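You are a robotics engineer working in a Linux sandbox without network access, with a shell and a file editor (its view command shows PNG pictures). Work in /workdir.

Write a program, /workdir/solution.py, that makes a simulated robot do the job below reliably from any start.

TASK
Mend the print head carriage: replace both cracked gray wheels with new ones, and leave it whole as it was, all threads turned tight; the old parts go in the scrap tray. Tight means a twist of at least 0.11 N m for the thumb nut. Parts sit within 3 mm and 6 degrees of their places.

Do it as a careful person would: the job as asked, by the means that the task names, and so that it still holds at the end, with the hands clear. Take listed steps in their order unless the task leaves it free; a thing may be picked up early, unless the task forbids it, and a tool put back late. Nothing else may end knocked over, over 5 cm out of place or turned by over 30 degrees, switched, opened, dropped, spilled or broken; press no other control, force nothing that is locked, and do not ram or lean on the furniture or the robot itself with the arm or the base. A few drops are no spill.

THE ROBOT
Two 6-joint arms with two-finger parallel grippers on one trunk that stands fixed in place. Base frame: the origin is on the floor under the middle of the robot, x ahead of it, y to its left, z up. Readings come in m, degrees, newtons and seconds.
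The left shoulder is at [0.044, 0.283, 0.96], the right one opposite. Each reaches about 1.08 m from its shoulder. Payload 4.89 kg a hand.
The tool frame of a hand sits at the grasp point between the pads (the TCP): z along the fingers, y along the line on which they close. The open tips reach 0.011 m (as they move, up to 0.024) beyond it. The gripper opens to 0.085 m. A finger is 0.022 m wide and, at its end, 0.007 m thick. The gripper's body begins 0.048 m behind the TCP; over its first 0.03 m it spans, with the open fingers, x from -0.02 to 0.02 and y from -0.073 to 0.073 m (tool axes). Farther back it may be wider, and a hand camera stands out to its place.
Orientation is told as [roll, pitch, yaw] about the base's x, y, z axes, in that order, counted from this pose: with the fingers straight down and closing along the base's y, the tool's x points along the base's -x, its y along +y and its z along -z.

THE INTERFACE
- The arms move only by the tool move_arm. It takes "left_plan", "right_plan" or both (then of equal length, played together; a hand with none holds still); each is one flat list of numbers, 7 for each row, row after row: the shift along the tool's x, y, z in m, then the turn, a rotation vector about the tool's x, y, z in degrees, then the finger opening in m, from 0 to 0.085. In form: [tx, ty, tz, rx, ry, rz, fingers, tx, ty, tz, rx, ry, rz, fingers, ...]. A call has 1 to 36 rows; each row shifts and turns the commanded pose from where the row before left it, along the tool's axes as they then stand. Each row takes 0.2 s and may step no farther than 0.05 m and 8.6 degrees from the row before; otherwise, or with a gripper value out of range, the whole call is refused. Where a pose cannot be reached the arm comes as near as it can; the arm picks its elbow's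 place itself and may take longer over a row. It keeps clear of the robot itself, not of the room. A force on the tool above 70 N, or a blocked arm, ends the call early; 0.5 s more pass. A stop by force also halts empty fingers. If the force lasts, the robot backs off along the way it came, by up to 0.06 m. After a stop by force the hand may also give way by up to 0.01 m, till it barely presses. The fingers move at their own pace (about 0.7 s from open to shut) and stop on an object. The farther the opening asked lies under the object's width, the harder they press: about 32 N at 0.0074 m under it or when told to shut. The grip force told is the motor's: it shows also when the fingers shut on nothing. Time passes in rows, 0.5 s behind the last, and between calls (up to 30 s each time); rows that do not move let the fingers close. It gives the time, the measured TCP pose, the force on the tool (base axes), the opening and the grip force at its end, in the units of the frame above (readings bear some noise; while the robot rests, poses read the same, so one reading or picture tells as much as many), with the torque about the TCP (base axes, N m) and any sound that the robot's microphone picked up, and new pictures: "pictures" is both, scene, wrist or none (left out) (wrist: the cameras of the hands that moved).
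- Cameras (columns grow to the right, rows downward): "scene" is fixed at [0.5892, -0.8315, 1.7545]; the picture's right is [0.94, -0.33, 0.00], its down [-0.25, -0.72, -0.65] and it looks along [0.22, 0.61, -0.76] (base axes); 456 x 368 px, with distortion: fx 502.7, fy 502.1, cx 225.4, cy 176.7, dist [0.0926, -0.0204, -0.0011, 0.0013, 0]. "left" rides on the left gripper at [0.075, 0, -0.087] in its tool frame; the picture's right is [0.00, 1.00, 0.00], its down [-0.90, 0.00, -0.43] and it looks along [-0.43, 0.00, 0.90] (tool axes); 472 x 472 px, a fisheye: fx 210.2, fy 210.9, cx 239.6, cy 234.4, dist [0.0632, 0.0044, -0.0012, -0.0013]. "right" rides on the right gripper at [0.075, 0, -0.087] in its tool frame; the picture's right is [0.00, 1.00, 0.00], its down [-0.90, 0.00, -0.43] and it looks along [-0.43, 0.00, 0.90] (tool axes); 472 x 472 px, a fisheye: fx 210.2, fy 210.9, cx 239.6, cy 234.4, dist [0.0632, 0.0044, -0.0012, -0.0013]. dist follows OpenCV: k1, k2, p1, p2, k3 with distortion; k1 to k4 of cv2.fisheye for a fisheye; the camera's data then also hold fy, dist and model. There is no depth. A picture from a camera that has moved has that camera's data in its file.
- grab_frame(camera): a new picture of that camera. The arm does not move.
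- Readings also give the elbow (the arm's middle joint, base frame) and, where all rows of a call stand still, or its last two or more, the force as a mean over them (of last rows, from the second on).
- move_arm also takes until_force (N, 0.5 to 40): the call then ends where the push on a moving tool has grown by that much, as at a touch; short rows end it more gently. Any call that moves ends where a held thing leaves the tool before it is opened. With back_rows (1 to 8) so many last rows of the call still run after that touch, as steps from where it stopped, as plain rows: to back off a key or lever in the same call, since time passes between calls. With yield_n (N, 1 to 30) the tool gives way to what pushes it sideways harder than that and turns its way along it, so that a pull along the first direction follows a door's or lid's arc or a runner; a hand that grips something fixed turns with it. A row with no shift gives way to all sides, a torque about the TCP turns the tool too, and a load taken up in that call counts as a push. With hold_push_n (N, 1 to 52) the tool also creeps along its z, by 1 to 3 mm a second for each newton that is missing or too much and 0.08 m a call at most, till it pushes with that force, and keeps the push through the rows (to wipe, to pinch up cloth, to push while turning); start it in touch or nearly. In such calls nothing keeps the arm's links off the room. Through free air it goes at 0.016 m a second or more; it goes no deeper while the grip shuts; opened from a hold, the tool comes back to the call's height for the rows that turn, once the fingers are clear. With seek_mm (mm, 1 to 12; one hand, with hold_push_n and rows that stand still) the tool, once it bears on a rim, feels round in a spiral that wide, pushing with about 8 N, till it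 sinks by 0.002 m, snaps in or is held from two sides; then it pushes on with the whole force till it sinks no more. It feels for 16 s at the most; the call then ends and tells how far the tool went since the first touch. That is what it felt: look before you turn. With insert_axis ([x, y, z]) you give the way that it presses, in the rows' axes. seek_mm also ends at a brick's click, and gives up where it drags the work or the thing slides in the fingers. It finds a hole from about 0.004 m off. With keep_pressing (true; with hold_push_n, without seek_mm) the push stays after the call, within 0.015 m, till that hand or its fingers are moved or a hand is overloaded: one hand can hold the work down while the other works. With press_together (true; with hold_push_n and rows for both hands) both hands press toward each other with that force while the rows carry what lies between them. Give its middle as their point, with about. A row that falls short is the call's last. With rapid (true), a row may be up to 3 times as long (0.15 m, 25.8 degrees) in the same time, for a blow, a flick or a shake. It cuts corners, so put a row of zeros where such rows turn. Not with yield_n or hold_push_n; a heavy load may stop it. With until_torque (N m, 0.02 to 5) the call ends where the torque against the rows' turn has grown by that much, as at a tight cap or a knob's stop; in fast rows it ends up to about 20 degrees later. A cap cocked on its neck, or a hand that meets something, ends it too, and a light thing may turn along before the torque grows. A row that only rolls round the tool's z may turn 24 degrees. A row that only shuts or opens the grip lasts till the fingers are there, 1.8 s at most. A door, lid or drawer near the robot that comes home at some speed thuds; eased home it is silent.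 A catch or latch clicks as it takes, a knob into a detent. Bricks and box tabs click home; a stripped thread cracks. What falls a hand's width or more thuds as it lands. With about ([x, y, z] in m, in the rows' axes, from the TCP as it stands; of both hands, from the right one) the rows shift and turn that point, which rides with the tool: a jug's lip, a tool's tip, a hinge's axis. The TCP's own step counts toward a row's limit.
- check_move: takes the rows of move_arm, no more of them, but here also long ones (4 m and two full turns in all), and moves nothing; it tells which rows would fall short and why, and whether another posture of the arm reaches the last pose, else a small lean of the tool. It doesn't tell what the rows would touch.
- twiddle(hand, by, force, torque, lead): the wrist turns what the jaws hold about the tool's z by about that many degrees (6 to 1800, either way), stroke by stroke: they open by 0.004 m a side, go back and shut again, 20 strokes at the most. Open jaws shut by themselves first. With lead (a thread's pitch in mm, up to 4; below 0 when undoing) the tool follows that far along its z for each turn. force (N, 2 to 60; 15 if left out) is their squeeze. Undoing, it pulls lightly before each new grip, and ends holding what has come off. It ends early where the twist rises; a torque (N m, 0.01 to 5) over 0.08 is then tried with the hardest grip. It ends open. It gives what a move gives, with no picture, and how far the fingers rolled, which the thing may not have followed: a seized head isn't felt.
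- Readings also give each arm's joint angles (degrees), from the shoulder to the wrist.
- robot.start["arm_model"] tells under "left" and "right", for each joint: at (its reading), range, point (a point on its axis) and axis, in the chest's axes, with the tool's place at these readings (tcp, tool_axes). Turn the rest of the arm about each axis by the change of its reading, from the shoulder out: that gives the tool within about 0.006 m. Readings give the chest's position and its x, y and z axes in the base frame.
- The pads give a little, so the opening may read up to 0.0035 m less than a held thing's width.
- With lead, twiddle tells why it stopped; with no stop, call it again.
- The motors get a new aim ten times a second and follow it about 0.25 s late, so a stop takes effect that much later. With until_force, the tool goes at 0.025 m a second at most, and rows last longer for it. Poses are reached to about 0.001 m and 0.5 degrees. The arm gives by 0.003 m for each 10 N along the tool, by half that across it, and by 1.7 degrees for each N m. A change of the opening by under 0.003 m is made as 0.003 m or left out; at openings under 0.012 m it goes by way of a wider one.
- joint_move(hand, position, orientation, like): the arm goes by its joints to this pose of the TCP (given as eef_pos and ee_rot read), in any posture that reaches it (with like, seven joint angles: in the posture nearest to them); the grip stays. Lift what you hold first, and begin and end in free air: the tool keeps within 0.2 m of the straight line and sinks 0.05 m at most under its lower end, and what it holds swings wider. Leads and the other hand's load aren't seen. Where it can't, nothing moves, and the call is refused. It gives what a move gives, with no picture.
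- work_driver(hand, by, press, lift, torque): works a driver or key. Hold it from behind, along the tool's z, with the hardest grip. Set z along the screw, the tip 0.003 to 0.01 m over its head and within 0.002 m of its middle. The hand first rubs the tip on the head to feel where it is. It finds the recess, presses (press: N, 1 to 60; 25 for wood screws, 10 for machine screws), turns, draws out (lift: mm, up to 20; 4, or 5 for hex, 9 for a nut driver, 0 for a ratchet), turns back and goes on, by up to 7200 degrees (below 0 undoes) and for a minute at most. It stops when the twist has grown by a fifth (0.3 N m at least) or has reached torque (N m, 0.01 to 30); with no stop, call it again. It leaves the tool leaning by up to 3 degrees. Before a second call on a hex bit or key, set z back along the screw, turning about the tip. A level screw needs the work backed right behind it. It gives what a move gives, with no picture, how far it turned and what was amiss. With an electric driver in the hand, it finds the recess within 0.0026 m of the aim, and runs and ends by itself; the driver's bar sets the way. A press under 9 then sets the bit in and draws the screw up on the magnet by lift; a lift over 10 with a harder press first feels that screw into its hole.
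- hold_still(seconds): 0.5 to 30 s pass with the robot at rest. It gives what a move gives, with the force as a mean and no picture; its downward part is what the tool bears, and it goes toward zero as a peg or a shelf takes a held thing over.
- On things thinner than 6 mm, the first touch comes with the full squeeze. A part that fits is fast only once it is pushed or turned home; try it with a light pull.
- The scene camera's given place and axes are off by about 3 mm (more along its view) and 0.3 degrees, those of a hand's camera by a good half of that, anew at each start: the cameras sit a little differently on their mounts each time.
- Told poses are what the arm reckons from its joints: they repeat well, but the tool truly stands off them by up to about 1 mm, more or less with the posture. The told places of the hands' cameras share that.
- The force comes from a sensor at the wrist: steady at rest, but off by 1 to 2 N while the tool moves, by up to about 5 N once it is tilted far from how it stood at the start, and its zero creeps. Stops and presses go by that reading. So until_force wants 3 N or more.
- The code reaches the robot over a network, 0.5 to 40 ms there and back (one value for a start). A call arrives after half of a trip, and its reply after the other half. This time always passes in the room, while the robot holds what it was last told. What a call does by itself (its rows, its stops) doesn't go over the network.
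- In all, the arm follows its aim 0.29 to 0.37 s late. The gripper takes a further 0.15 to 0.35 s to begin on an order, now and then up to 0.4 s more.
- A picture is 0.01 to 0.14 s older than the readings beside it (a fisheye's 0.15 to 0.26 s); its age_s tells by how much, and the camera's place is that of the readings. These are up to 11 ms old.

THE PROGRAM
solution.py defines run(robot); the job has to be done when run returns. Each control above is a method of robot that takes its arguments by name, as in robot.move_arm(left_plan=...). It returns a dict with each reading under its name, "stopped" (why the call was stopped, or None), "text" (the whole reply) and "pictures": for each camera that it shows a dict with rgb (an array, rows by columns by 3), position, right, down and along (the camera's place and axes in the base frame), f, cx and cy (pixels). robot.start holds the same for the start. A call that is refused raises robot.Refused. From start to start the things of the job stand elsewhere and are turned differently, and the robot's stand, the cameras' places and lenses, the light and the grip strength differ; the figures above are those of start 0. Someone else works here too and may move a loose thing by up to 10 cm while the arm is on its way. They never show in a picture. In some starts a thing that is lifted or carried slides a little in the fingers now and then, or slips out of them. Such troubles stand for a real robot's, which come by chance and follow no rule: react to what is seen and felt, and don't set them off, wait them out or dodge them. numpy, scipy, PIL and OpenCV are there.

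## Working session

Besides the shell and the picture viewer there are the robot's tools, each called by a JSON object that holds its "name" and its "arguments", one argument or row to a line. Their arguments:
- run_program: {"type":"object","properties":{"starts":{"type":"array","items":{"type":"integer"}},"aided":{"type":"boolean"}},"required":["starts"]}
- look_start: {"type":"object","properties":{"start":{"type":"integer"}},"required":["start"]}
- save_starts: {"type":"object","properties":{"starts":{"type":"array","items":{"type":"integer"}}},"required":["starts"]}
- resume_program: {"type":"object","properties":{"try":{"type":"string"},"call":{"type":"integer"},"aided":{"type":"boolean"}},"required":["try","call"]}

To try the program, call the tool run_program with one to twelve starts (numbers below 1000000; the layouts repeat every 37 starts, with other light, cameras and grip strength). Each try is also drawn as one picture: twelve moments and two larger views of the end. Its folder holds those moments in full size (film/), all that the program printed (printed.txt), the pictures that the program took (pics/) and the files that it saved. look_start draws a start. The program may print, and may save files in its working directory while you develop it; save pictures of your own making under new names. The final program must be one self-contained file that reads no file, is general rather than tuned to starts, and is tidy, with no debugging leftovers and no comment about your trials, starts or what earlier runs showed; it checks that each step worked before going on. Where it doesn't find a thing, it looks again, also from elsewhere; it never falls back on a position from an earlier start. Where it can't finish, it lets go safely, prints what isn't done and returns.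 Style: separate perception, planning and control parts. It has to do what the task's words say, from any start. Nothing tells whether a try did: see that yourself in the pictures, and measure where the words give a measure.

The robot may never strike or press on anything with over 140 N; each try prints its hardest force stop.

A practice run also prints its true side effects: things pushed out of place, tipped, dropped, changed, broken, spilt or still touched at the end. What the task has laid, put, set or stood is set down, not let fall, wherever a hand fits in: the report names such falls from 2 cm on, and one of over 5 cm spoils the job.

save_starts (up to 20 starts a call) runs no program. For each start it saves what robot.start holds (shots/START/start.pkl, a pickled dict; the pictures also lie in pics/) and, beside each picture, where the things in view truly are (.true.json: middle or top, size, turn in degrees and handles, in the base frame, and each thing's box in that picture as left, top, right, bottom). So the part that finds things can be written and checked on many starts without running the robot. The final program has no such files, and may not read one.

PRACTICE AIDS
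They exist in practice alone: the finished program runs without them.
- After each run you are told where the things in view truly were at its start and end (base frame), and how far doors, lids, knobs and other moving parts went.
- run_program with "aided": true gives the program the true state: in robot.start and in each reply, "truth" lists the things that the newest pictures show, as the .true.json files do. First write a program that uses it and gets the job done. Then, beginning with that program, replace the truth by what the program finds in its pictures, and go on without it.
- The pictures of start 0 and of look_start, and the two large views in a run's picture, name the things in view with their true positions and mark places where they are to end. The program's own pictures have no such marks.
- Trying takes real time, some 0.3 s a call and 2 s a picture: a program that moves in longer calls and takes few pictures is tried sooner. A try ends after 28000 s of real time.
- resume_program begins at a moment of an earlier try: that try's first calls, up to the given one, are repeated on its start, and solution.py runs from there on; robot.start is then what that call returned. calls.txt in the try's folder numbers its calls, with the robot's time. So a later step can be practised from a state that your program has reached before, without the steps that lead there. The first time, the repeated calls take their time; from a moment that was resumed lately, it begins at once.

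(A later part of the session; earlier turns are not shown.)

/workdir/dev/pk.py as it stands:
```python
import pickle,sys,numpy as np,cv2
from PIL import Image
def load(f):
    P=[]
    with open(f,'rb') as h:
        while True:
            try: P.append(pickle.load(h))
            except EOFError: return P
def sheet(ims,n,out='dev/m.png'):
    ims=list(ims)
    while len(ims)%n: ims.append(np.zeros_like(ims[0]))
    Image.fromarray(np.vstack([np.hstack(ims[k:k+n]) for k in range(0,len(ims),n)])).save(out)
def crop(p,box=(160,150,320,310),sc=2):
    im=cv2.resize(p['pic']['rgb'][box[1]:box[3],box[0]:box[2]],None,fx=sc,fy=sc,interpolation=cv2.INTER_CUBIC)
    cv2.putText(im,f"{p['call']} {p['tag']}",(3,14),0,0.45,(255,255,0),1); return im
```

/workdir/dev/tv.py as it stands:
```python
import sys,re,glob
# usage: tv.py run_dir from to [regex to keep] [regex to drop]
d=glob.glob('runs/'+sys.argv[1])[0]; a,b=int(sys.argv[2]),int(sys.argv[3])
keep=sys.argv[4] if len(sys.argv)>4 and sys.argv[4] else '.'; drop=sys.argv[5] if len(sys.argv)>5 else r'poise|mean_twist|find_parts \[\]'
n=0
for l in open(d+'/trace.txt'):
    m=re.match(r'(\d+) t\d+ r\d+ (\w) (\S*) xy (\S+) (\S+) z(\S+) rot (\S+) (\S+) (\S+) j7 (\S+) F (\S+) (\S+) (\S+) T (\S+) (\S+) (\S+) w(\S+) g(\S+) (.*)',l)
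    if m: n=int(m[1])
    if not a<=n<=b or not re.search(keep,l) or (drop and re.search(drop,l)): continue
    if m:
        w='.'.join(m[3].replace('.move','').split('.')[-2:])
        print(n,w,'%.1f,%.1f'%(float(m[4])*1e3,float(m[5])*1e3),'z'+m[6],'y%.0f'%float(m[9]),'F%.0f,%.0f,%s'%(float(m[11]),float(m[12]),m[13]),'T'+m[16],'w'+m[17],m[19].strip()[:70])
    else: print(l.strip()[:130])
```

```bash
cd /workdir; python dev/tv.py 017_start11 247 256 '' 'xxx' | cut -c1-150; echo; python dev/tv.py 017_start25 392 404 '' 'xxx' | cut -c1-150; echo; python dev/tv.py 017_start27 438 463 '' 'poise' | cut -c1-150; cat > dev/a1.py <<'E'
import sys; sys.path.insert(0,'dev')
from pk import *
S=[]
for r,calls in (('11',(252,256)),('25',(398,402)),('27',(444,460))):
    P=[p for p in load('runs/017_start%s/pics.pks'%r) if calls[0]<=p['call']<=calls[1]]
    S+=[P[0],P[-1]]
sheet([crop(p,(0,0,472,400),1) for p in S],3)
E
python dev/a1.py
```

```text
247 draw_off.weight 721.2,-97.0 z48.2 y-68 F-1,-0,0.6 T0.00 w13.9 
248 take.draw_off 721.4,-97.1 z76.1 y-68 F-1,-1,-0.9 T-0.02 w13.9 
249 draw_off.weight 721.3,-97.1 z76.1 y-68 F-1,-1,-1.1 T-0.02 w13.9 
# unmoved [(0.7178,-0.0882,201.9) 0.7619] moved [ 0.2 -0.1] -0.1
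# spot [695.  60.]
251 set_down.travel 694.7,60.6 z75.8 y27 F-1,-0,-0.2 T-0.04 w3.6 stopped in row 11 (right hand): the held thing left the tool
# PRINT Trying again: the front plate slipped out of the fingers
252 look_at.travel 667.2,114.0 z99.7 y122 F-1,-1,-0.4 T-0.02 w49.9 
# find_parts [(0.6921,0.0607,264.0)]
254 sight.travel 699.0,-117.5 z76.9 y-142 F-1,-0,-0.3 T-0.01 w19.9 
# fit_base [(0.7177,-0.0879,202.2) 0.9046] moved [0.1 0.1] 0.2
# offset [-0.2  0.1] level 0.0
256 grip_on_stud.poise 699.8,-116.4 z71.9 y38 F-1,-0,0.0 T-0.01 w19.9 

392 grip.jaws 766.4,-103.7 z2.7 y-73 F-0,1,0.8 T0.01 w23.6 
393 pick_up.jaws 766.4,-103.7 z2.6 y-73 F-0,1,0.8 T0.01 w44.4 
394 take.pick_up 766.5,-103.4 z2.7 y17 F-0,-0,0.6 T0.01 w44.4 
395 grip.jaws 766.5,-103.4 z2.7 y17 F-1,-0,0.5 T0.01 w23.2 
396 pick_up.rise 766.6,-103.2 z75.7 y17 F-1,1,-0.6 T-0.02 w23.2 
397 sight.travel 762.3,15.6 z75.3 y47 F-0,-0,1.1 T0.00 w11.6 stopped in row 6 (left hand): the held thing left the tool
# PRINT Trying again: the new wheel slipped out of the fingers
398 look_at.travel 741.8,-40.3 z99.7 y-115 F-0,0,0.6 T0.00 w49.6 
# find_parts [(0.7578,0.0322,0.0) (0.8403,-0.0605,0.0)]
400 look_at.travel 787.5,-95.2 z100.4 y-116 F0,0,1.4 T-0.02 w49.6 
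# find_parts [(0.7527,0.0373,0.0) (0.7066,0.0705,0.0)]
402 look_at.travel 831.8,12.5 z179.5 y71 F-1,0,0.6 T-0.01 w49.6 
# find_parts []
404 look_at.travel 705.1,-167.2 z180.5 y-124 F-0,0,-0.1 T0.01 w49.6 
# find_parts []

438 grip.jaws 908.1,194.2 z1.4 y-51 F-0,-0,0.2 T0.03 w11.3 
439 pick_up.jaws 908.1,194.2 z1.4 y-51 F-0,-0,0.1 T0.03 w44.5 
440 take.pick_up 908.0,193.9 z1.3 y39 F0,-0,0.5 T0.01 w44.5 
441 grip.jaws 908.0,193.9 z1.4 y39 F0,-0,0.8 T0.02 w11.3 
442 pick_up.rise 908.1,194.2 z76.2 y39 F0,-0,0.5 T0.01 w11.3 
443 sight.travel 854.7,53.2 z76.3 y13 F0,-0,0.5 T0.00 w2.3 stopped in row 8 (left hand): the held thing left the tool
# PRINT Trying again: the spacer slipped out of the fingers
444 sight.travel 854.7,53.0 z76.3 y13 F0,-0,0.5 T0.01 w19.5 
# fit_base [(0.8249,0.0349,-3.0) 0.9237] moved [-0.5  0.2] 0.1
# offset [1.4 1.5] level -0.9
452 grip_on_stud.descend 855.6,55.2 z31.5 y13 F0,-0,0.4 T0.00 w19.5 
453 grip.jaws 855.4,55.2 z31.7 y13 F0,-0,0.8 T0.02 w4.7 
# PRINT Trying again: the spacer is not on its stud
454 let_go.jaws 855.4,55.3 z31.7 y13 F0,-0,0.7 T0.01 w12.9 
455 clear_hand.rise 855.6,55.4 z76.0 y13 F-1,-0,0.3 T0.02 w12.9 
456 look_at.travel 871.7,113.2 z99.5 y78 F0,-0,0.3 T0.00 w49.9 
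# find_parts [(0.8669,0.0848,0.0)]
458 look_at.travel 881.1,142.8 z100.4 y80 F-0,0,0.5 T0.01 w49.9 
# find_parts [(0.8668,0.0846,0.0)]
460 lower_onto.travel 866.2,84.8 z75.4 y-34 F-0,-0,0.6 T0.01 w33.9 
461 lower_onto.descend 866.6,85.0 z49.5 y-34 F0,-0,0.5 T0.02 w33.9 stopped in row 8 (left hand): TOUCH
462 lower_onto.descend 866.7,84.8 z27.8 y-34 F-0,-1,1.9 T0.02 w33.9 stopped in row 7 (left hand): TOUCH
# PRINT Trying again: something is in the way of the hand
463 let_go.jaws 866.7,84.8 z27.8 y-34 F-0,-0,1.0 T0.02 w42.1 
```

View /workdir/dev/m.png

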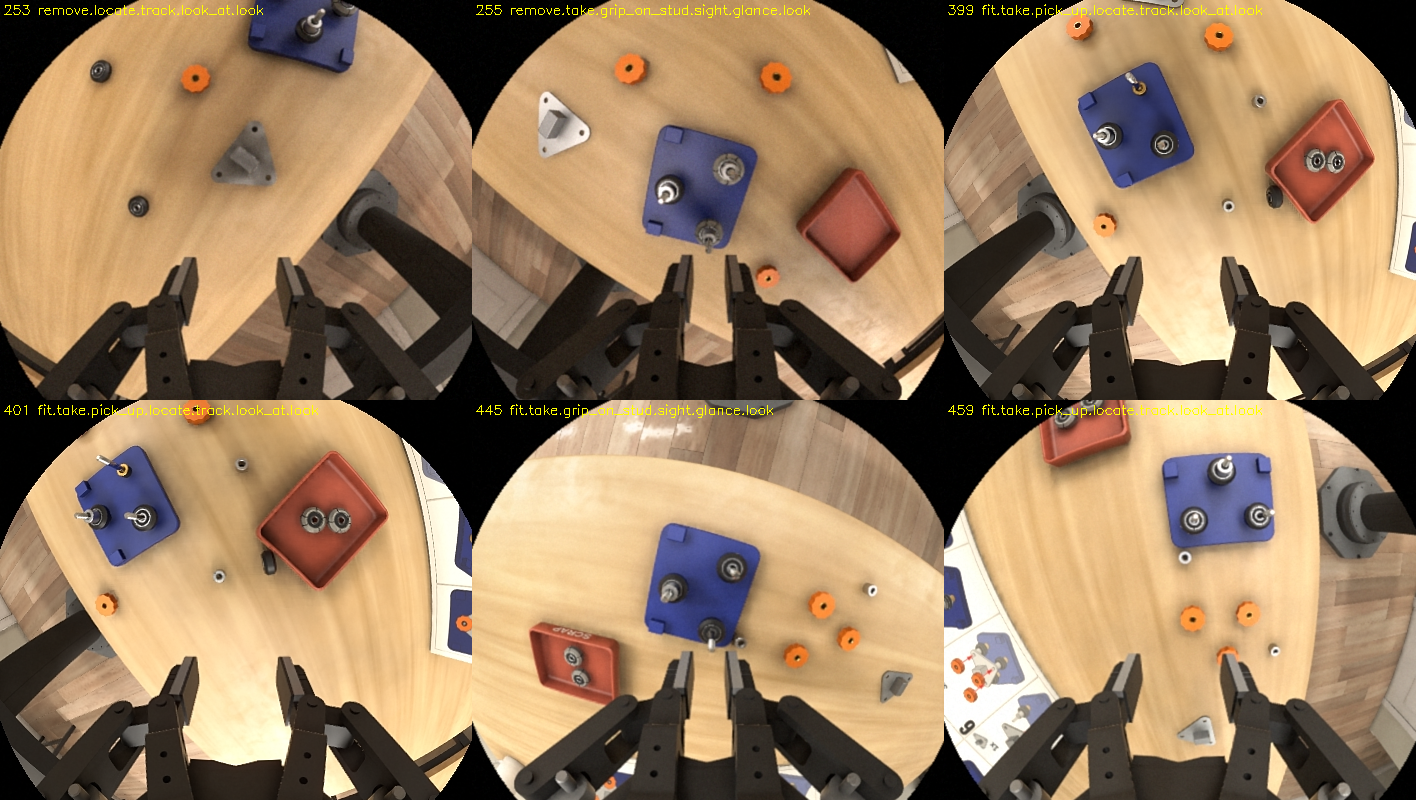

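```bash
cd /workdir; wc -l src/*.py; cat src/a_head.py src/b_see.py
```

```text
  126 src/a_head.py
  188 src/b_see.py
  166 src/c_find.py
   97 src/d_plan.py
  195 src/e_arm.py
  512 src/f_job.py
 1284 total
"""Mend the print head carriage: swap its two cracked wheels for new ones."""
import math
from dataclasses import dataclass

import cv2
import numpy as np
from scipy import ndimage
from scipy.spatial.transform import Rotation

# ======================================================================================
# The parts. Lengths in m, angles in degrees, heights above the table.
# ======================================================================================

TABLE = 0.74
UP = np.array([0.0, 0.0, 1.0])

BASE_SIZE = np.array([0.100, 0.086])
STUDS = np.array([[0.028, 0.0203], [-0.028, 0.0203], [0.0, -0.0203]])  # in the carriage's frame
STUD_TOP = 0.058
BLOCK = np.array([0.0, 0.010])  # the grip block on the front plate, in the carriage's frame
NUT_TIGHT, NUT_FREE = 0.056, 0.0606  # a nut's top when it is down, and when it is off its thread
TIGHT = 0.19  # N m as felt: the 0.11 asked, plus the thread's drag under the push, plus a margin
TRAY_INSIDE = np.array([0.100, 0.075])
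TRAY_FLOOR = 0.004


@dataclass(frozen=True)
class Kind:
    name: str
    width: float  # across the grip
    radius: float  # of the room it takes up on the table
    hold: float  # how far above its underside the finger tips take it
    seat: float  # where its underside comes to rest on a stud


NUT = Kind("thumb nut", 0.025, 0.013, 0.0025, 0.049)
PLATE = Kind("front plate", 0.014, 0.039, 0.007, 0.041)
SPACER = Kind("spacer", 0.012, 0.006, 0.002, 0.030)
OLD_WHEEL = Kind("cracked wheel", 0.024, 0.012, 0.002, 0.019)
NEW_WHEEL = Kind("new wheel", 0.024, 0.012, 0.002, 0.019)


@dataclass(frozen=True, eq=False)
class Station:
    """A place on the carriage at which the hand works, in the carriage's frame."""
    spot: np.ndarray
    closing: float  # the fingers clear the grip block when they close within 30 degrees of this
    camera: float  # from this side the hand's camera sees the most of the base


AT_STUDS = [Station(STUDS[0], 106, 196), Station(STUDS[1], 74, -16), Station(STUDS[2], 0, 90)]
AT_BLOCK = Station(BLOCK, 0, 270)


def turned(yaw):
    """The 2 x 2 matrix of a turn by yaw."""
    c, s = math.cos(math.radians(yaw)), math.sin(math.radians(yaw))
    return np.array([[c, -s], [s, c]])


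def toward(angle):
    return turned(angle)[:, 0]


def wrap(angle, period=360.0):
    return (angle + period / 2) % period - period / 2


def bearing(vector):
    return math.degrees(math.atan2(vector[1], vector[0]))


def distance(a, b):
    return float(np.hypot(a[0] - b[0], a[1] - b[1]))


def at_height(xy, height):
    """Points in the base frame, this high above the table."""
    xy = np.asarray(xy, float)
    return np.concatenate([xy, np.full(xy.shape[:-1] + (1,), TABLE + height)], -1)


@dataclass
class Pose:
    """Where a thing stands on the table."""
    xy: np.ndarray
    yaw: float = 0.0

    def point(self, local):
        return self.xy + np.asarray(local) @ turned(self.yaw).T

    def points(self, local):
        return np.column_stack([self.point(local[:, :2]), TABLE + local[:, 2]])

    def local(self, xy):
        return (xy - self.xy) @ turned(self.yaw)


@dataclass(eq=False)
class Part:
    kind: Kind
    station: Station
    pose: Pose = None  # where it was last known to lie; None while it is on the carriage
    top: float = NUT_TIGHT  # of a nut on its stud, as last felt


def round_solid(profile, centre=(0.0, 0.0)):
    """Points on a turned part with this profile of (radius, height) pairs."""
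    a = np.linspace(0, 2 * np.pi, 48, endpoint=False)
    return np.vstack([np.column_stack([centre[0] + r * np.cos(a), centre[1] + r * np.sin(a),
                                       np.full(a.size, z)]) for r, z in profile])


def slab_solid(length, width, corner, profile):
    """Points on a slab with round corners and a profile of (inset, height) pairs."""
    points = []
    for inset, z in profile:
        for k, (sx, sy) in enumerate([(1, 1), (-1, 1), (-1, -1), (1, -1)]):
            for a in np.linspace(0, np.pi / 2, 7) + k * np.pi / 2:
                points.append([sx * (length / 2 - corner) + (corner - inset) * math.cos(a),
                               sy * (width / 2 - corner) + (corner - inset) * math.sin(a), z])
    return np.array(points)


BASE_SOLID = slab_solid(*BASE_SIZE, 0.0102, [(0.002, 0), (0, 0.002), (0, 0.0085), (0.001, 0.0095)])
NUT_SOLIDS = [round_solid([(0.01255, 0.047), (0.01255, NUT_TIGHT)], stud) for stud in STUDS]

# ======================================================================================
# Perception
# ======================================================================================

WOOD = np.array([200.0, 170.0, 128.0])  # every picture is balanced to give the table this colour


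def step(x, width):
    return 0.5 + 0.5 * np.tanh(x / width)


def coolness(rgb):
    """About -0.14 on the table, 0 on gray things and 0.3 on the blue base."""
    return (rgb[..., 2] - rgb[..., 0]) / (rgb.sum(-1) + 20)


def redness(rgb):
    """About 0.06 on the table and 0.25 on the nuts and the tray."""
    return (rgb[..., 0] - rgb[..., 1]) / (rgb.sum(-1) + 20)


def is_blue(rgb):
    return step(coolness(rgb) - 0.05, 0.06)


def is_orange(rgb):
    return step(redness(rgb) - 0.16, 0.04)


def is_wood(rgb):
    return (coolness(rgb) < -0.06) & (redness(rgb) < 0.13)


class View:
    """One picture of a hand camera, with the camera's place corrected by its mounting error."""

    def __init__(self, picture, mount, gap):
        self.picture = picture
        self.gap = gap  # the width that is free to look through between the fingers
        self.told_place = np.array(picture["position"], float)
        u, _, vt = np.linalg.svd(np.array([picture[k] for k in ("right", "down", "along")], float))
        self.told_axes = u @ vt
        self.remount(mount)
        self.rgb = picture["rgb"].astype(np.float32)
        grid = np.mgrid[-0.1:0.1:0.005, -0.1:0.1:0.005].reshape(2, -1).T * 1.6
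        samples = self.sample(self.project(at_height(self.place[:2] + grid, 0))[None])[0]
        warm = samples[(coolness(samples) < -0.07) & (redness(samples) < 0.14) & (samples[:, 1] > 70)]
        if len(warm) > 50:
            self.rgb *= (WOOD / np.median(warm, 0)).astype(np.float32)

    def remount(self, mount):
        self.place = self.told_place + self.told_axes.T @ mount[:3]
        self.axes = Rotation.from_rotvec(mount[3:]).as_matrix().T @ self.told_axes

    def project(self, points):
        pic = self.picture
        q = (np.asarray(points, float) - self.place) @ self.axes.T
        radius = np.hypot(q[..., 0], q[..., 1]) + 1e-12
        angle = np.arctan2(radius, q[..., 2])
        scale = angle * np.polyval([*pic["dist"][3::-1], 1.0], angle ** 2) / radius
        return np.stack([pic["f"] * q[..., 0] * scale + pic["cx"],
                         pic["fy"] * q[..., 1] * scale + pic["cy"]], -1)

    def sees(self, points):
        """Which points lie in the picture, not too aslant, and are not hidden by the hand."""
        rays = points - self.place
        right, down, along = np.moveaxis(rays @ self.axes.T, -1, 0)
        length = np.linalg.norm(rays, axis=-1)
        inward, outward = 0.903 * down + 0.43 * along, 0.903 * along - 0.43 * down
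        past_tips = inward < (0.51 + 1.2 * self.gap) * outward
        between = (np.abs(right) * 0.086 < (self.gap / 2 - 0.003) * inward) & (inward < 1.2 * outward)
        return (along > 0.55 * length) & (-rays[..., 2] > 0.6 * length) & (past_tips | between)

    def sample(self, pixels):
        pixels = pixels.astype(np.float32)
        colours = cv2.remap(self.rgb, pixels[..., 0], pixels[..., 1], cv2.INTER_CUBIC)
        return np.maximum(colours, 0)


def silhouette(view, solid, pose):
    """Points of a convex solid that make its outline in the view, and the outline's normals."""
    world = pose.points(solid)
    rays = world - view.place
    ahead = rays.mean(0) / np.linalg.norm(rays.mean(0))
    across = np.cross(ahead, view.axes[1])
    across /= np.linalg.norm(across)
    flat = np.column_stack([rays @ across, rays @ np.cross(ahead, across)])
    flat *= view.picture["f"] / (rays @ ahead)[:, None]
    first = cv2.convexHull(flat.astype(np.float32), returnPoints=False)[:, 0]
    second = np.roll(first, -1)
    lengths = np.linalg.norm(flat[second] - flat[first], axis=1)
    ends = np.concatenate([[0], np.cumsum(lengths)])
    along = np.linspace(0, ends[-1], int(np.clip(ends[-1] / 1.5, 24, 400)), endpoint=False)
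    k = np.searchsorted(ends, along, side="right") - 1
    sides = solid[second[k]] - solid[first[k]]
    points = solid[first[k]] + sides * ((along - ends[k]) / lengths[k])[:, None]
    pixels = view.project(pose.points(points))
    tangents = view.project(pose.points(points + 1e-3 * sides)) - pixels
    normals = tangents[:, ::-1] * [1, -1] / np.linalg.norm(tangents, axis=1, keepdims=True)
    return points, pixels, normals * np.sign(np.sum(normals * (pixels - pixels.mean(0))))


@dataclass
class Edges:
    """Outline points of a solid, and the pixels at which a view really shows that outline."""
    view: View
    points: np.ndarray
    pixels: np.ndarray
    normals: np.ndarray
    share: float

    def misfit(self, pose):
        return np.sum((self.view.project(pose.points(self.points)) - self.pixels) * self.normals, 1)


def find_edges(view, solid, pose, inside, reach, outside=None):
    """Search across the expected outline, up to reach pixels, for the end of the inside colour."""
    points, pixels, normals = silhouette(view, solid, pose)
    offsets = np.arange(-reach - 2.5, reach + 2.51, 0.25)
    colours = view.sample(pixels[:, None] + offsets[None, :, None] * normals[:, None])
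    member = inside(colours)
    gap = 8
    score = member[:, :-2 * gap] * (1 - member[:, 2 * gap:])
    score *= np.clip(member[:, gap - 3:-gap - 3] - member[:, gap + 3:3 - gap], 0, 1)
    best = np.argmax(score * (1 - 0.3 * np.abs(offsets[gap:-gap]) / (reach + 1)), 1)
    rows = np.arange(len(pixels))
    within, beyond = colours[rows, best], colours[rows, best + 2 * gap]
    found = score[rows, best] > 0.2
    if outside is not None:
        found &= outside(beyond)
    blend = np.einsum("ijk,ik->ij", colours, within - beyond)
    middles = (offsets[:-1] + offsets[1:]) / 2
    slope = np.clip(blend[:, :-1] - blend[:, 1:], 0, None) ** 2
    slope *= np.abs(middles[None] - offsets[best + gap][:, None]) <= 2
    shift = (slope * middles).sum(1) / (slope.sum(1) + 1e-9)
    return Edges(view, points[found], (pixels + shift[:, None] * normals)[found], normals[found],
                 float(found.mean()))


def robust_fit(misfit, x, expected, spread, tolerance):
    """Gauss-Newton on pixel misfits, blind to outliers and held near what is expected."""
    for _ in range(3):
        r = misfit(x)
        slopes = np.column_stack([(misfit(x + 0.01 * d) - r) / 0.01 for d in np.diag(spread)])
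        weighted = slopes.T / (1 + (r / tolerance) ** 2)
        x = x - spread * np.linalg.solve(weighted @ slopes + np.eye(len(x)),
                                         weighted @ r + (x - expected) / spread)
    return x


def fit_base(view, guess):
    """The pose of the blue base near a guess, and the share of its outline that agrees."""
    x = np.array([*guess.xy, guess.yaw])
    for reach in (7, 4, 2):
        edges = find_edges(view, BASE_SOLID, Pose(x[:2], x[2]), is_blue, reach, is_wood)
        if edges.share < 0.1:
            return guess, 0.0
        x = robust_fit(lambda v: edges.misfit(Pose(v[:2], v[2])), x, x,
                       np.array([0.01, 0.01, 10.0]), 0.25 * reach)
    pose = Pose(x[:2], x[2])
    return pose, edges.share * float(np.mean(np.abs(edges.misfit(pose)) < 0.8))


def calibrate(views, guess):
    """From views all round the whole carriage: its pose, the camera's mounting error, the amount
    by which light and shadow shift the base's outline, and the share of outlines that agree."""
    x = expected = np.array([*guess.xy, guess.yaw] + [0.0] * 8)
    spread = np.array([0.02, 0.02, 10.0] + [0.002] * 3 + [0.004] * 3 + [0.0003] * 2)

    def poses(v):
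        for view in views:
            view.remount(v[3:9])
        return Pose(v[:2], v[2]), Pose(v[:2] + v[9:], v[2])

    def misfit(v):
        stack, base = poses(v)
        return np.concatenate([e.misfit(base) for e in base_edges]
                              + [0.6 * e.misfit(stack) for e in nut_edges])

    for reach in (9, 6, 3, 2):
        stack, base = poses(x)
        base_edges = [find_edges(v, BASE_SOLID, base, is_blue, reach, is_wood) for v in views]
        nut_edges = [find_edges(v, nut, stack, is_orange, reach) for v in views for nut in NUT_SOLIDS]
        x = robust_fit(misfit, x, expected, spread, 0.25 * reach)
    share = np.mean([e.share for e in base_edges + nut_edges]) * np.mean(np.abs(misfit(x)) < 0.8)
    return poses(x)[0], x[3:9], x[9:], float(share)
```

```bash
cd /workdir; cat src/c_find.py src/d_plan.py
```

```text
def mean_over(mask, shape):
    """For each cell: how much of the shape, centred on it, is in the mask."""
    return cv2.filter2D(mask.astype(np.float32), -1, shape.astype(np.float32) / shape.sum(),
                        borderType=cv2.BORDER_CONSTANT)


class Patch:
    """A square of the table as it would look from straight above, and what on it is not table."""

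    def __init__(self, view, centre, half, height=0.007, cell=0.001):
        ticks = np.arange(-half, half + cell / 2, cell)
        self.cell = cell
        self.xy = np.asarray(centre[:2]) + np.stack(np.meshgrid(ticks, ticks, indexing="ij"), -1)
        points = at_height(self.xy, height)
        self.seen = view.sees(points)
        self.rgb = rgb = view.sample(view.project(points))
        wood = (is_wood(rgb) & self.seen & (rgb[..., 1] > 60)).astype(np.float32)[..., None]
        box = (int(0.07 / cell),) * 2
        table = (cv2.blur(rgb * wood, box) + 0.01 * WOOD) / (cv2.blur(wood, box)[..., None] + 0.01)
        self.brightness = rgb.sum(-1) / table.sum(-1)
        self.red = (redness(rgb) - redness(table) > 0.045) & self.seen
        self.blue = (coolness(rgb) > 0.04) & self.seen
        self.gray = (coolness(rgb) - coolness(table) > 0.055) | (self.brightness < 0.45)
        self.gray &= self.seen & ~self.red & ~self.blue
        self.clear = self.seen & ~self.red & ~self.gray & ~self.blue

    def share(self, mask, inner, outer):
        """For each cell: how much of the ring around it is in the mask."""
        n = math.ceil(outer / self.cell)
        radius = np.hypot(*np.mgrid[-n:n + 1, -n:n + 1]) * self.cell
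        return mean_over(mask, (radius >= inner) & (radius <= outer))

    def discs(self, mask, radius):
        """The middles of round spots of about this radius in the mask."""
        filled = self.share(mask, 0, radius)
        around = self.share(self.seen & ~mask, radius + 0.004, radius + 0.008)
        score = np.where((filled > 0.7) & (around > 0.88), filled + around, 0)
        found = []
        while score.max() > 0:
            peak = self.xy[np.unravel_index(score.argmax(), score.shape)]
            gap = np.linalg.norm(self.xy - peak, axis=-1)
            found.append(self.xy[mask & (gap < radius + 0.004)].mean(0))
            score[gap < 2 * radius] = 0
        return found

    def blobs(self, mask, least, most):
        """The cells of each connected piece of the mask whose area lies between these."""
        mask = cv2.morphologyEx(mask.astype(np.uint8), cv2.MORPH_CLOSE, np.ones((3, 3), np.uint8))
        count, labels, stats, _ = cv2.connectedComponentsWithStats(mask)
        return [self.xy[labels == k] for k in range(1, count)
                if least <= stats[k, cv2.CC_STAT_AREA] * self.cell ** 2 <= most]

    def rectangles(self, mask, size):
        """For each turn, the place of a rectangle full of mask with table all round. Best first."""
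        n = math.ceil((np.hypot(*size) / 2 + 0.015) / self.cell)
        offsets = np.moveaxis(np.mgrid[-n:n + 1, -n:n + 1], 0, -1) * self.cell
        found = []
        for yaw in range(0, 180, 5):
            beyond = (np.abs(offsets @ turned(yaw)) - size / 2).max(-1)
            inside, around = beyond < 0, (beyond > 0.003) & (beyond < 0.01)
            score = mean_over(mask, inside) - mean_over(self.clear, inside) + mean_over(self.clear, around)
            peak = np.unravel_index(score.argmax(), score.shape)
            found.append((score[peak], Pose(self.xy[peak], yaw)))
        return [pose for score, pose in sorted(found, key=lambda f: -f[0]) if score > 0.6]

    def rim_brightness(self, xy):
        gap = np.linalg.norm(self.xy - xy, axis=-1)
        return float(np.median(self.brightness[(gap > 0.008) & (gap < 0.0105)]))


def rectangle(cells):
    """The pose, length and width of the smallest rectangle around these cells."""
    centre, (a, b), angle = cv2.minAreaRect((cells * 1000).astype(np.float32))
    pose = Pose(np.array(centre) / 1000, angle if a >= b else angle + 90)
    return pose, max(a, b) / 1000, min(a, b) / 1000


def nuts_seen(view, carriage):
    """How many of the studs of a carriage in this pose show an orange nut."""
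    rings = [carriage.points(round_solid([(0.008, NUT_TIGHT)], stud)) for stud in STUDS]
    return float(np.sum(np.mean(redness(view.sample(view.project(np.array(rings)))) > 0.1, 1)))


def find_carriage(view, near, half, last_yaw=0.0):
    """Its pose (or None) and how sure that is. Without nuts, the last yaw tells front from back."""
    patch = Patch(view, near, half, 0.0095, 0.002)
    roughs = patch.rectangles(patch.blue, BASE_SIZE)
    fits = [fit_base(view, rough) for rough in roughs[:8]]
    pose, share = max(fits, key=lambda fit: fit[1], default=(None, 0.0))
    if share < 0.35:
        return None, 0.0
    yaw = last_yaw + wrap(pose.yaw - last_yaw, 180)
    same, other = Pose(pose.xy, yaw), Pose(pose.xy, yaw + 180)
    return (other if nuts_seen(view, other) > nuts_seen(view, same) + 0.6 else same), share


def find_tray(view, near, half):
    """Its pose (or None) and how sure that is."""
    patch = Patch(view, near, half, 0.016, 0.002)
    best = None, 0.0
    for cells in patch.blobs(redness(patch.rgb) * patch.seen > 0.14, 0.005, 0.016):
        pose, length, width = rectangle(cells)
        sure = 1 - (abs(length - 0.112) + abs(width - 0.087)) / 0.04
        if sure > best[1] and len(cells) * patch.cell ** 2 > 0.7 * length * width:
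            best = pose, sure
    return best


def find_plates(patch):
    """Poses of the grip block of gray shapes whose outline is that of the front plate."""
    directions = np.array([toward(a) for a in range(0, 360, 10)])
    found = []
    for cells in patch.blobs(patch.gray, 0.0018, 0.004):
        extent, fits = (cells @ directions.T).max(0), []
        for yaw in range(0, 360, 2):
            rest = extent - (STUDS @ turned(yaw).T @ directions.T).max(0) - 0.0085
            xy = 2 * rest @ directions / len(directions)
            fits.append((np.abs(rest - directions @ xy).mean(), yaw, xy))
        misfit, yaw, xy = min(fits, key=lambda fit: fit[0])
        if misfit < 0.0015:
            found.append(Pose(Pose(xy, yaw).point(BLOCK), yaw))
    return found


def find_parts(view, kind, near, half):
    """Poses of the parts of this kind that lie on the bare table."""
    patch = Patch(view, near, half, 0.003 if kind is PLATE else 0.007)
    if kind is PLATE:
        return find_plates(patch)
    spots = patch.discs(patch.red if kind is NUT else patch.gray, kind.radius)
    darkest, brightest = {NEW_WHEEL: (0.0, 0.66), OLD_WHEEL: (0.55, 1.05)}.get(kind, (0.0, np.inf))
    return [Pose(xy) for xy in spots if darkest <= patch.rim_brightness(xy) <= brightest]


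def count_scrapped(view, tray):
    """How many wheels lie in the tray, going by the area of gray in it."""
    patch = Patch(view, tray.xy, 0.07, TRAY_FLOOR + 0.007)
    inside = np.all(np.abs(tray.local(patch.xy)) < TRAY_INSIDE / 2, -1)
    gray = inside & patch.seen & (redness(patch.rgb) < 0.07)
    return round(np.sum(gray) * patch.cell ** 2 / (math.pi * 0.0125 ** 2))


def find_new_wheels(views):
    """Dark discs on the table, those that the most views agree on first."""
    groups = []
    for view in views:
        for pose in find_parts(view, NEW_WHEEL, view.place, 0.3):
            group = next((g for g in groups if distance(g[0], pose.xy) < 0.02), None)
            if group is None:
                groups.append([pose.xy])
            else:
                group.append(pose.xy)
    return [Pose(np.mean(group, 0)) for group in sorted(groups, key=len, reverse=True)]


def table_top(views):
    """A grid of places, and which of them most views show as bare table. The floor is redder."""
    votes = 0
    for view in views:
        patch = Patch(view, (0.8, 0.15), 0.65, 0.0, 0.005)
        r, g, b = np.moveaxis(cv2.blur(patch.rgb, (3, 3)), -1, 0)
        bare = patch.clear & (2 * g - r - b > 0.07 * (r - b + 10))
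        votes = votes + patch.seen * (2.0 * bare - 1)
    return patch.xy, ndimage.uniform_filter((votes > 0).astype(float), 5) > 0.5


# ======================================================================================
# Planning
# ======================================================================================

TIP = 0.0245  # from the TCP to the tips of nearly shut fingers
CARRY = 0.076  # at this height of the tips, what they hold clears the studs
STROKE = 336  # the turn that the wrist makes in one go


class Reach:
    """Where one arm gets to, with its fingers pointing down or leaning outward."""

    def __init__(self, side):
        self.sign = 1 if side == "left" else -1
        self.foot = np.array([0.06, 0.42 * self.sign])

    def radius(self, xy):
        return np.linalg.norm(xy - self.foot, axis=-1)

    @staticmethod
    def limit(lean=0.0, height=CARRY):
        """How far from the arm's foot the finger tips get with the elbow still a little bent."""
        s, c = math.sin(math.radians(lean)), math.cos(math.radians(lean))
        hand = 0.242 + TIP
        wrist_rise = TABLE + height + hand * c - 0.1 * s - 0.96
        return math.hypot(math.sqrt(0.795 ** 2 - wrist_rise ** 2) + hand * s + 0.1 * c, 0.134)

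    def lean(self, xy):
        """The least lean with which the hand works at this place; infinite if none will do."""
        return next((lean for lean in (0, 12, 18, 24, 30, 36) if self.radius(xy) <= self.limit(lean)),
                    math.inf)

    def clamp(self, xy, height=CARRY):
        """The nearest place that the upright hand gets to."""
        return self.foot + (xy - self.foot) * min(1.0, self.limit(0, height) / self.radius(xy))

    def heading(self, xy):
        """The hand's yaw there with the wrist in the middle of its range, camera toward the robot."""
        return bearing(xy - self.foot) + self.sign * math.degrees(math.asin(0.134 / self.radius(xy)))

    def yaw_like(self, xy, yaw, period=360.0):
        """Of the yaws equal to this one but for the period, the one that suits the wrist best."""
        middle = self.heading(xy)
        return middle + float(np.clip(wrap(yaw - middle, period), -170, 170))


def outside_of(pose, size, xy):
    """How far places lie outside a rectangle."""
    return np.linalg.norm(np.maximum(np.abs(pose.local(xy)) - np.asarray(size) / 2, 0), axis=-1)


class Ground:
    """The table top: where parts can be laid aside, and where the carriage can be slid to."""

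    def __init__(self, grid, bare, carriage, tray, wheels):
        things = [(carriage.xy, 0.1), (tray.xy, 0.09)] + [(wheel.xy, 0.025) for wheel in wheels]
        for xy, radius in things:
            bare = bare | (np.linalg.norm(grid - xy, axis=-1) < radius)
        room = ndimage.distance_transform_edt(np.pad(bare, 1))[1:-1, 1:-1]
        self.xy, self.room = grid[bare], room[bare] * distance(grid[0, 0], grid[0, 1])
        self.front = min(xy[0] for xy, _ in things) - 0.02

    def bears(self, xy):
        return np.linalg.norm(self.xy - xy, axis=1).min() < 0.025

    def free_spot(self, kind, reach, carriage, tray, taken, helper=None):
        """A place for a part near the carriage or, with a helper, between the two arms."""
        xy, extra = self.xy, max(0.0, kind.radius - 0.013)
        from_carriage = np.linalg.norm(xy - carriage.xy, axis=1)
        fit = (reach.radius(xy) < reach.limit() - 0.012) & (from_carriage > 0.12 + extra)
        fit &= outside_of(tray, TRAY_INSIDE, xy) > 0.05 + extra
        for place, radius in taken:
            fit &= np.linalg.norm(xy - place, axis=1) > 0.045 + radius + extra
        cost = from_carriage if helper is None else helper.radius(xy) + 0.3 * from_carriage
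        cost = cost + 10 * np.maximum(0.06 + extra - self.room, 0) + 3 * np.maximum(self.front - xy[:, 0], 0)
        fit &= self.room > 0.03 + extra
        return xy[fit][np.argmin(cost[fit])] if fit.any() else None

    def working_pose(self, reach, carriage, tray, taken):
        """The nearest free pose of the carriage in which the upright hand gets to every stud."""
        def spare_reach(pose):
            return reach.limit() - reach.radius(pose.point(STUDS)).max()

        if spare_reach(carriage) > 0.006:
            return carriage
        outline = BASE_SOLID[:28, :2]
        outline = np.vstack([outline, (outline + np.roll(outline, 1, 0)) / 2])
        places = self.xy[self.room > 0.06]
        for xy in places[np.argsort(np.linalg.norm(places - carriage.xy, axis=1))[:3000]]:
            pose = Pose(xy, carriage.yaw)
            gaps = [outside_of(pose, BASE_SIZE, place) - radius for place, radius in taken]
            gaps.append(outside_of(tray, TRAY_INSIDE, pose.point(outline)).min())
            if spare_reach(pose) > 0.012 and min(gaps) > 0.012:
                return pose
        return None
```

```bash
cd /workdir; cat src/e_arm.py
```

```text
# ======================================================================================
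# Control
# ======================================================================================

class Missed(Exception):
    """A step did not work out this time."""


def orientation(yaw, pitch=0.0, roll=0.0):
    return Rotation.from_euler("xyz", [roll, pitch, yaw], degrees=True).as_matrix() * [-1, 1, -1]


class Arm:
    """One arm, told in terms of its finger tips: their place, their height, the hand's yaw."""

    def __init__(self, robot, side):
        self.robot, self.side, self.reach = robot, side, Reach(side)
        self.reading = robot.start
        self.opening = 0.085
        self.lean = 0.0
        self.load = None
        self.mount = np.zeros(6)  # how the camera really sits on the hand
        self.level = 0.0  # how much too high the arm reckons its finger tips

    def read(self, name):
        return np.array(self.reading[f"{self.side}_{name}"], float)

    @property
    def tips(self):
        roll, pitch, yaw = self.read("ee_rot")
        return self.read("eef_pos") + TIP * orientation(yaw, pitch, roll)[:, 2]

    @property
    def xy(self):
        return self.tips[:2]

    @property
    def height(self):
        return self.tips[2] - TABLE - self.level

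    @property
    def yaw(self):
        """Counted on through full turns, as the wrist does."""
        joints = self.read("joint angles")
        rough = self.reach.sign * (joints[6] - joints[0])
        return rough + wrap(self.read("ee_rot")[2] - rough)

    @property
    def width(self):
        return float(self.read("grip_width"))

    @property
    def twist(self):
        """The torque against a clockwise turn."""
        return float(self.read("wrist_torque")[2])

    def row(self, down=0.0, roll=0.0):
        return [0.0, 0.0, down, 0.0, 0.0, roll, self.opening]

    def rolls(self, angle, pace=24.0):
        """Rows that turn the hand clockwise about its fingers."""
        n = math.ceil(abs(angle) / pace)
        return [self.row(roll=angle / n) for _ in range(n)]

    def still(self, n=2):
        return [self.row()] * n

    def play(self, rows, **guard):
        """Run the rows. True if the guard ended them."""
        for k in range(0, len(rows), 36):
            plan = {f"{self.side}_plan": [float(v) for row in rows[k:k + 36] for v in row]}
            self.reading = self.robot.move_arm(**plan, pictures="none", **guard)
            if self.load and self.width < self.load.kind.width - 0.005:
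                part, self.load = self.load, None
                part.pose = Pose(self.xy)
                raise Missed(f"the {part.kind.name} slipped out of the fingers")
            if self.reading["stopped"] and not guard:
                raise Missed(self.reading["stopped"])
            if self.reading["stopped"]:
                return True
        return False

    def move(self, xy, height, yaw=None, lean=None, pace=0.04, still=1, **guard):
        """Go there in a straight line. A lean is outward when the camera is on the far side."""
        (roll0, pitch0, _), yaw0 = self.read("ee_rot"), self.yaw
        yaw = yaw0 if yaw is None else yaw
        self.lean = self.lean if lean is None else lean
        tcp = at_height(xy, height + self.level) - TIP * orientation(yaw, self.lean)[:, 2]
        shift = tcp - self.read("eef_pos")
        n = max(1, math.ceil(max(np.linalg.norm(shift) / pace, abs(self.lean - pitch0) / 4)))
        if self.lean and pitch0 > 2:
            n = max(n, math.ceil(abs(yaw - yaw0) / 6))
        spare = yaw - yaw0 - float(np.clip(yaw - yaw0, -6 * n, 6 * n))
        before, after = (spare, 0.0) if self.lean else (0.0, spare)
        rows = self.rolls(-before)
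        axes = orientation(yaw0, pitch0, roll0) @ Rotation.from_euler("z", -before, degrees=True).as_matrix()
        for t in np.arange(1, n + 1) / n:
            following = orientation(yaw0 + before + (yaw - yaw0 - spare) * t,
                                    pitch0 + (self.lean - pitch0) * t, roll0 * (1 - t))
            turn = Rotation.from_matrix(axes.T @ following).as_rotvec(degrees=True)
            rows.append([*(axes.T @ shift / n), *turn, self.opening])
            axes = following
        return self.play(rows + self.rolls(-after) + self.still(still), **guard)

    def rise(self, height=CARRY):
        if self.height < height - 0.003:
            self.move(self.xy, height, pace=0.008 if self.load else 0.02, still=0)

    def ready(self, opening):
        """Rise, and only then let the fingers go to this opening."""
        self.rise()
        self.opening = opening

    def travel(self, xy, yaw, height=CARRY, lean=0.0):
        """Go there clear of the things on the table, and come to rest."""
        self.rise()
        self.move(xy, height, yaw, lean, pace=0.025 if self.load else 0.04, still=2)
        if distance(self.xy, xy) > 0.006:
            raise Missed(f"the {self.side} hand fell short of its aim")

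    def poise(self, xy, height, yaw):
        """Stand exactly there. The arm ignores tiny steps, so corrections ride on steps down."""
        for _ in range(3):
            for above in (0.006, 0.003, 0.0):
                self.move(xy, height + above, yaw, pace=0.01)
            if distance(self.xy, xy) < 0.0003:
                return

    def descend(self, height):
        """Go straight down through what should be free air."""
        for _ in range(2):
            self.move(self.xy, height, pace=0.005, still=0, until_force=4)
            if self.height < height + 0.002:
                return
        raise Missed("something is in the way of the hand")

    def touch(self, height):
        """Feel down to a little under this height. The height of the touch, or None."""
        for _ in range(2):
            if not self.move(self.xy, height - 0.004, pace=0.002, still=0, until_force=3.5):
                return None
            if self.height < height + 0.002:
                break
        return self.height

    def seek(self):
        """Feel for the stud with the held part, then take the push off."""
        if not self.play(self.still(), hold_push_n=8, seek_mm=2):
            self.play([self.row(down=-0.004)])
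        self.move(self.xy, self.height + 0.0025)

    def jaws(self, opening):
        self.opening = max(0.0, opening)
        self.play(self.still(1))

    def grip(self, width):
        """Shut the fingers on something of this width. False if they find nothing like it."""
        self.jaws(width - 0.010)
        return abs(self.width - width) < 0.003

    def let_go(self, clearance=0.008):
        self.load = None
        self.jaws(min(0.085, self.width + clearance))

    def weight(self):
        """The downward force on the hand at rest."""
        self.play(self.still(4))
        return -float(self.read("mean force")[2])

    def mean_twist(self, count, **guard):
        readings = []
        for _ in range(count):
            self.play(self.still(1), **guard)
            readings.append(self.twist)
        return float(np.mean(readings))

    def look(self):
        picture = self.robot.grab_frame(camera=self.side)["pictures"][self.side]
        return View(picture, self.mount, 0.0 if self.load else self.width)

    def look_at(self, xy, height, side=1):
        """A view with the camera nearly over this place and the fingers to one side of it."""
        if not self.load:
            self.ready(0.05)
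        place = self.reach.clamp(xy + 0.06 * toward(self.reach.heading(xy) + 90 * side), height)
        self.travel(place, self.reach.heading(place) + 90 * side, height)
        return self.look()

    def rest(self):
        """Out of the way, beside the table."""
        place = np.array([0.5, 0.55 * self.reach.sign])
        self.rise(0.12)
        self.travel(place, self.reach.heading(place), 0.24)
```

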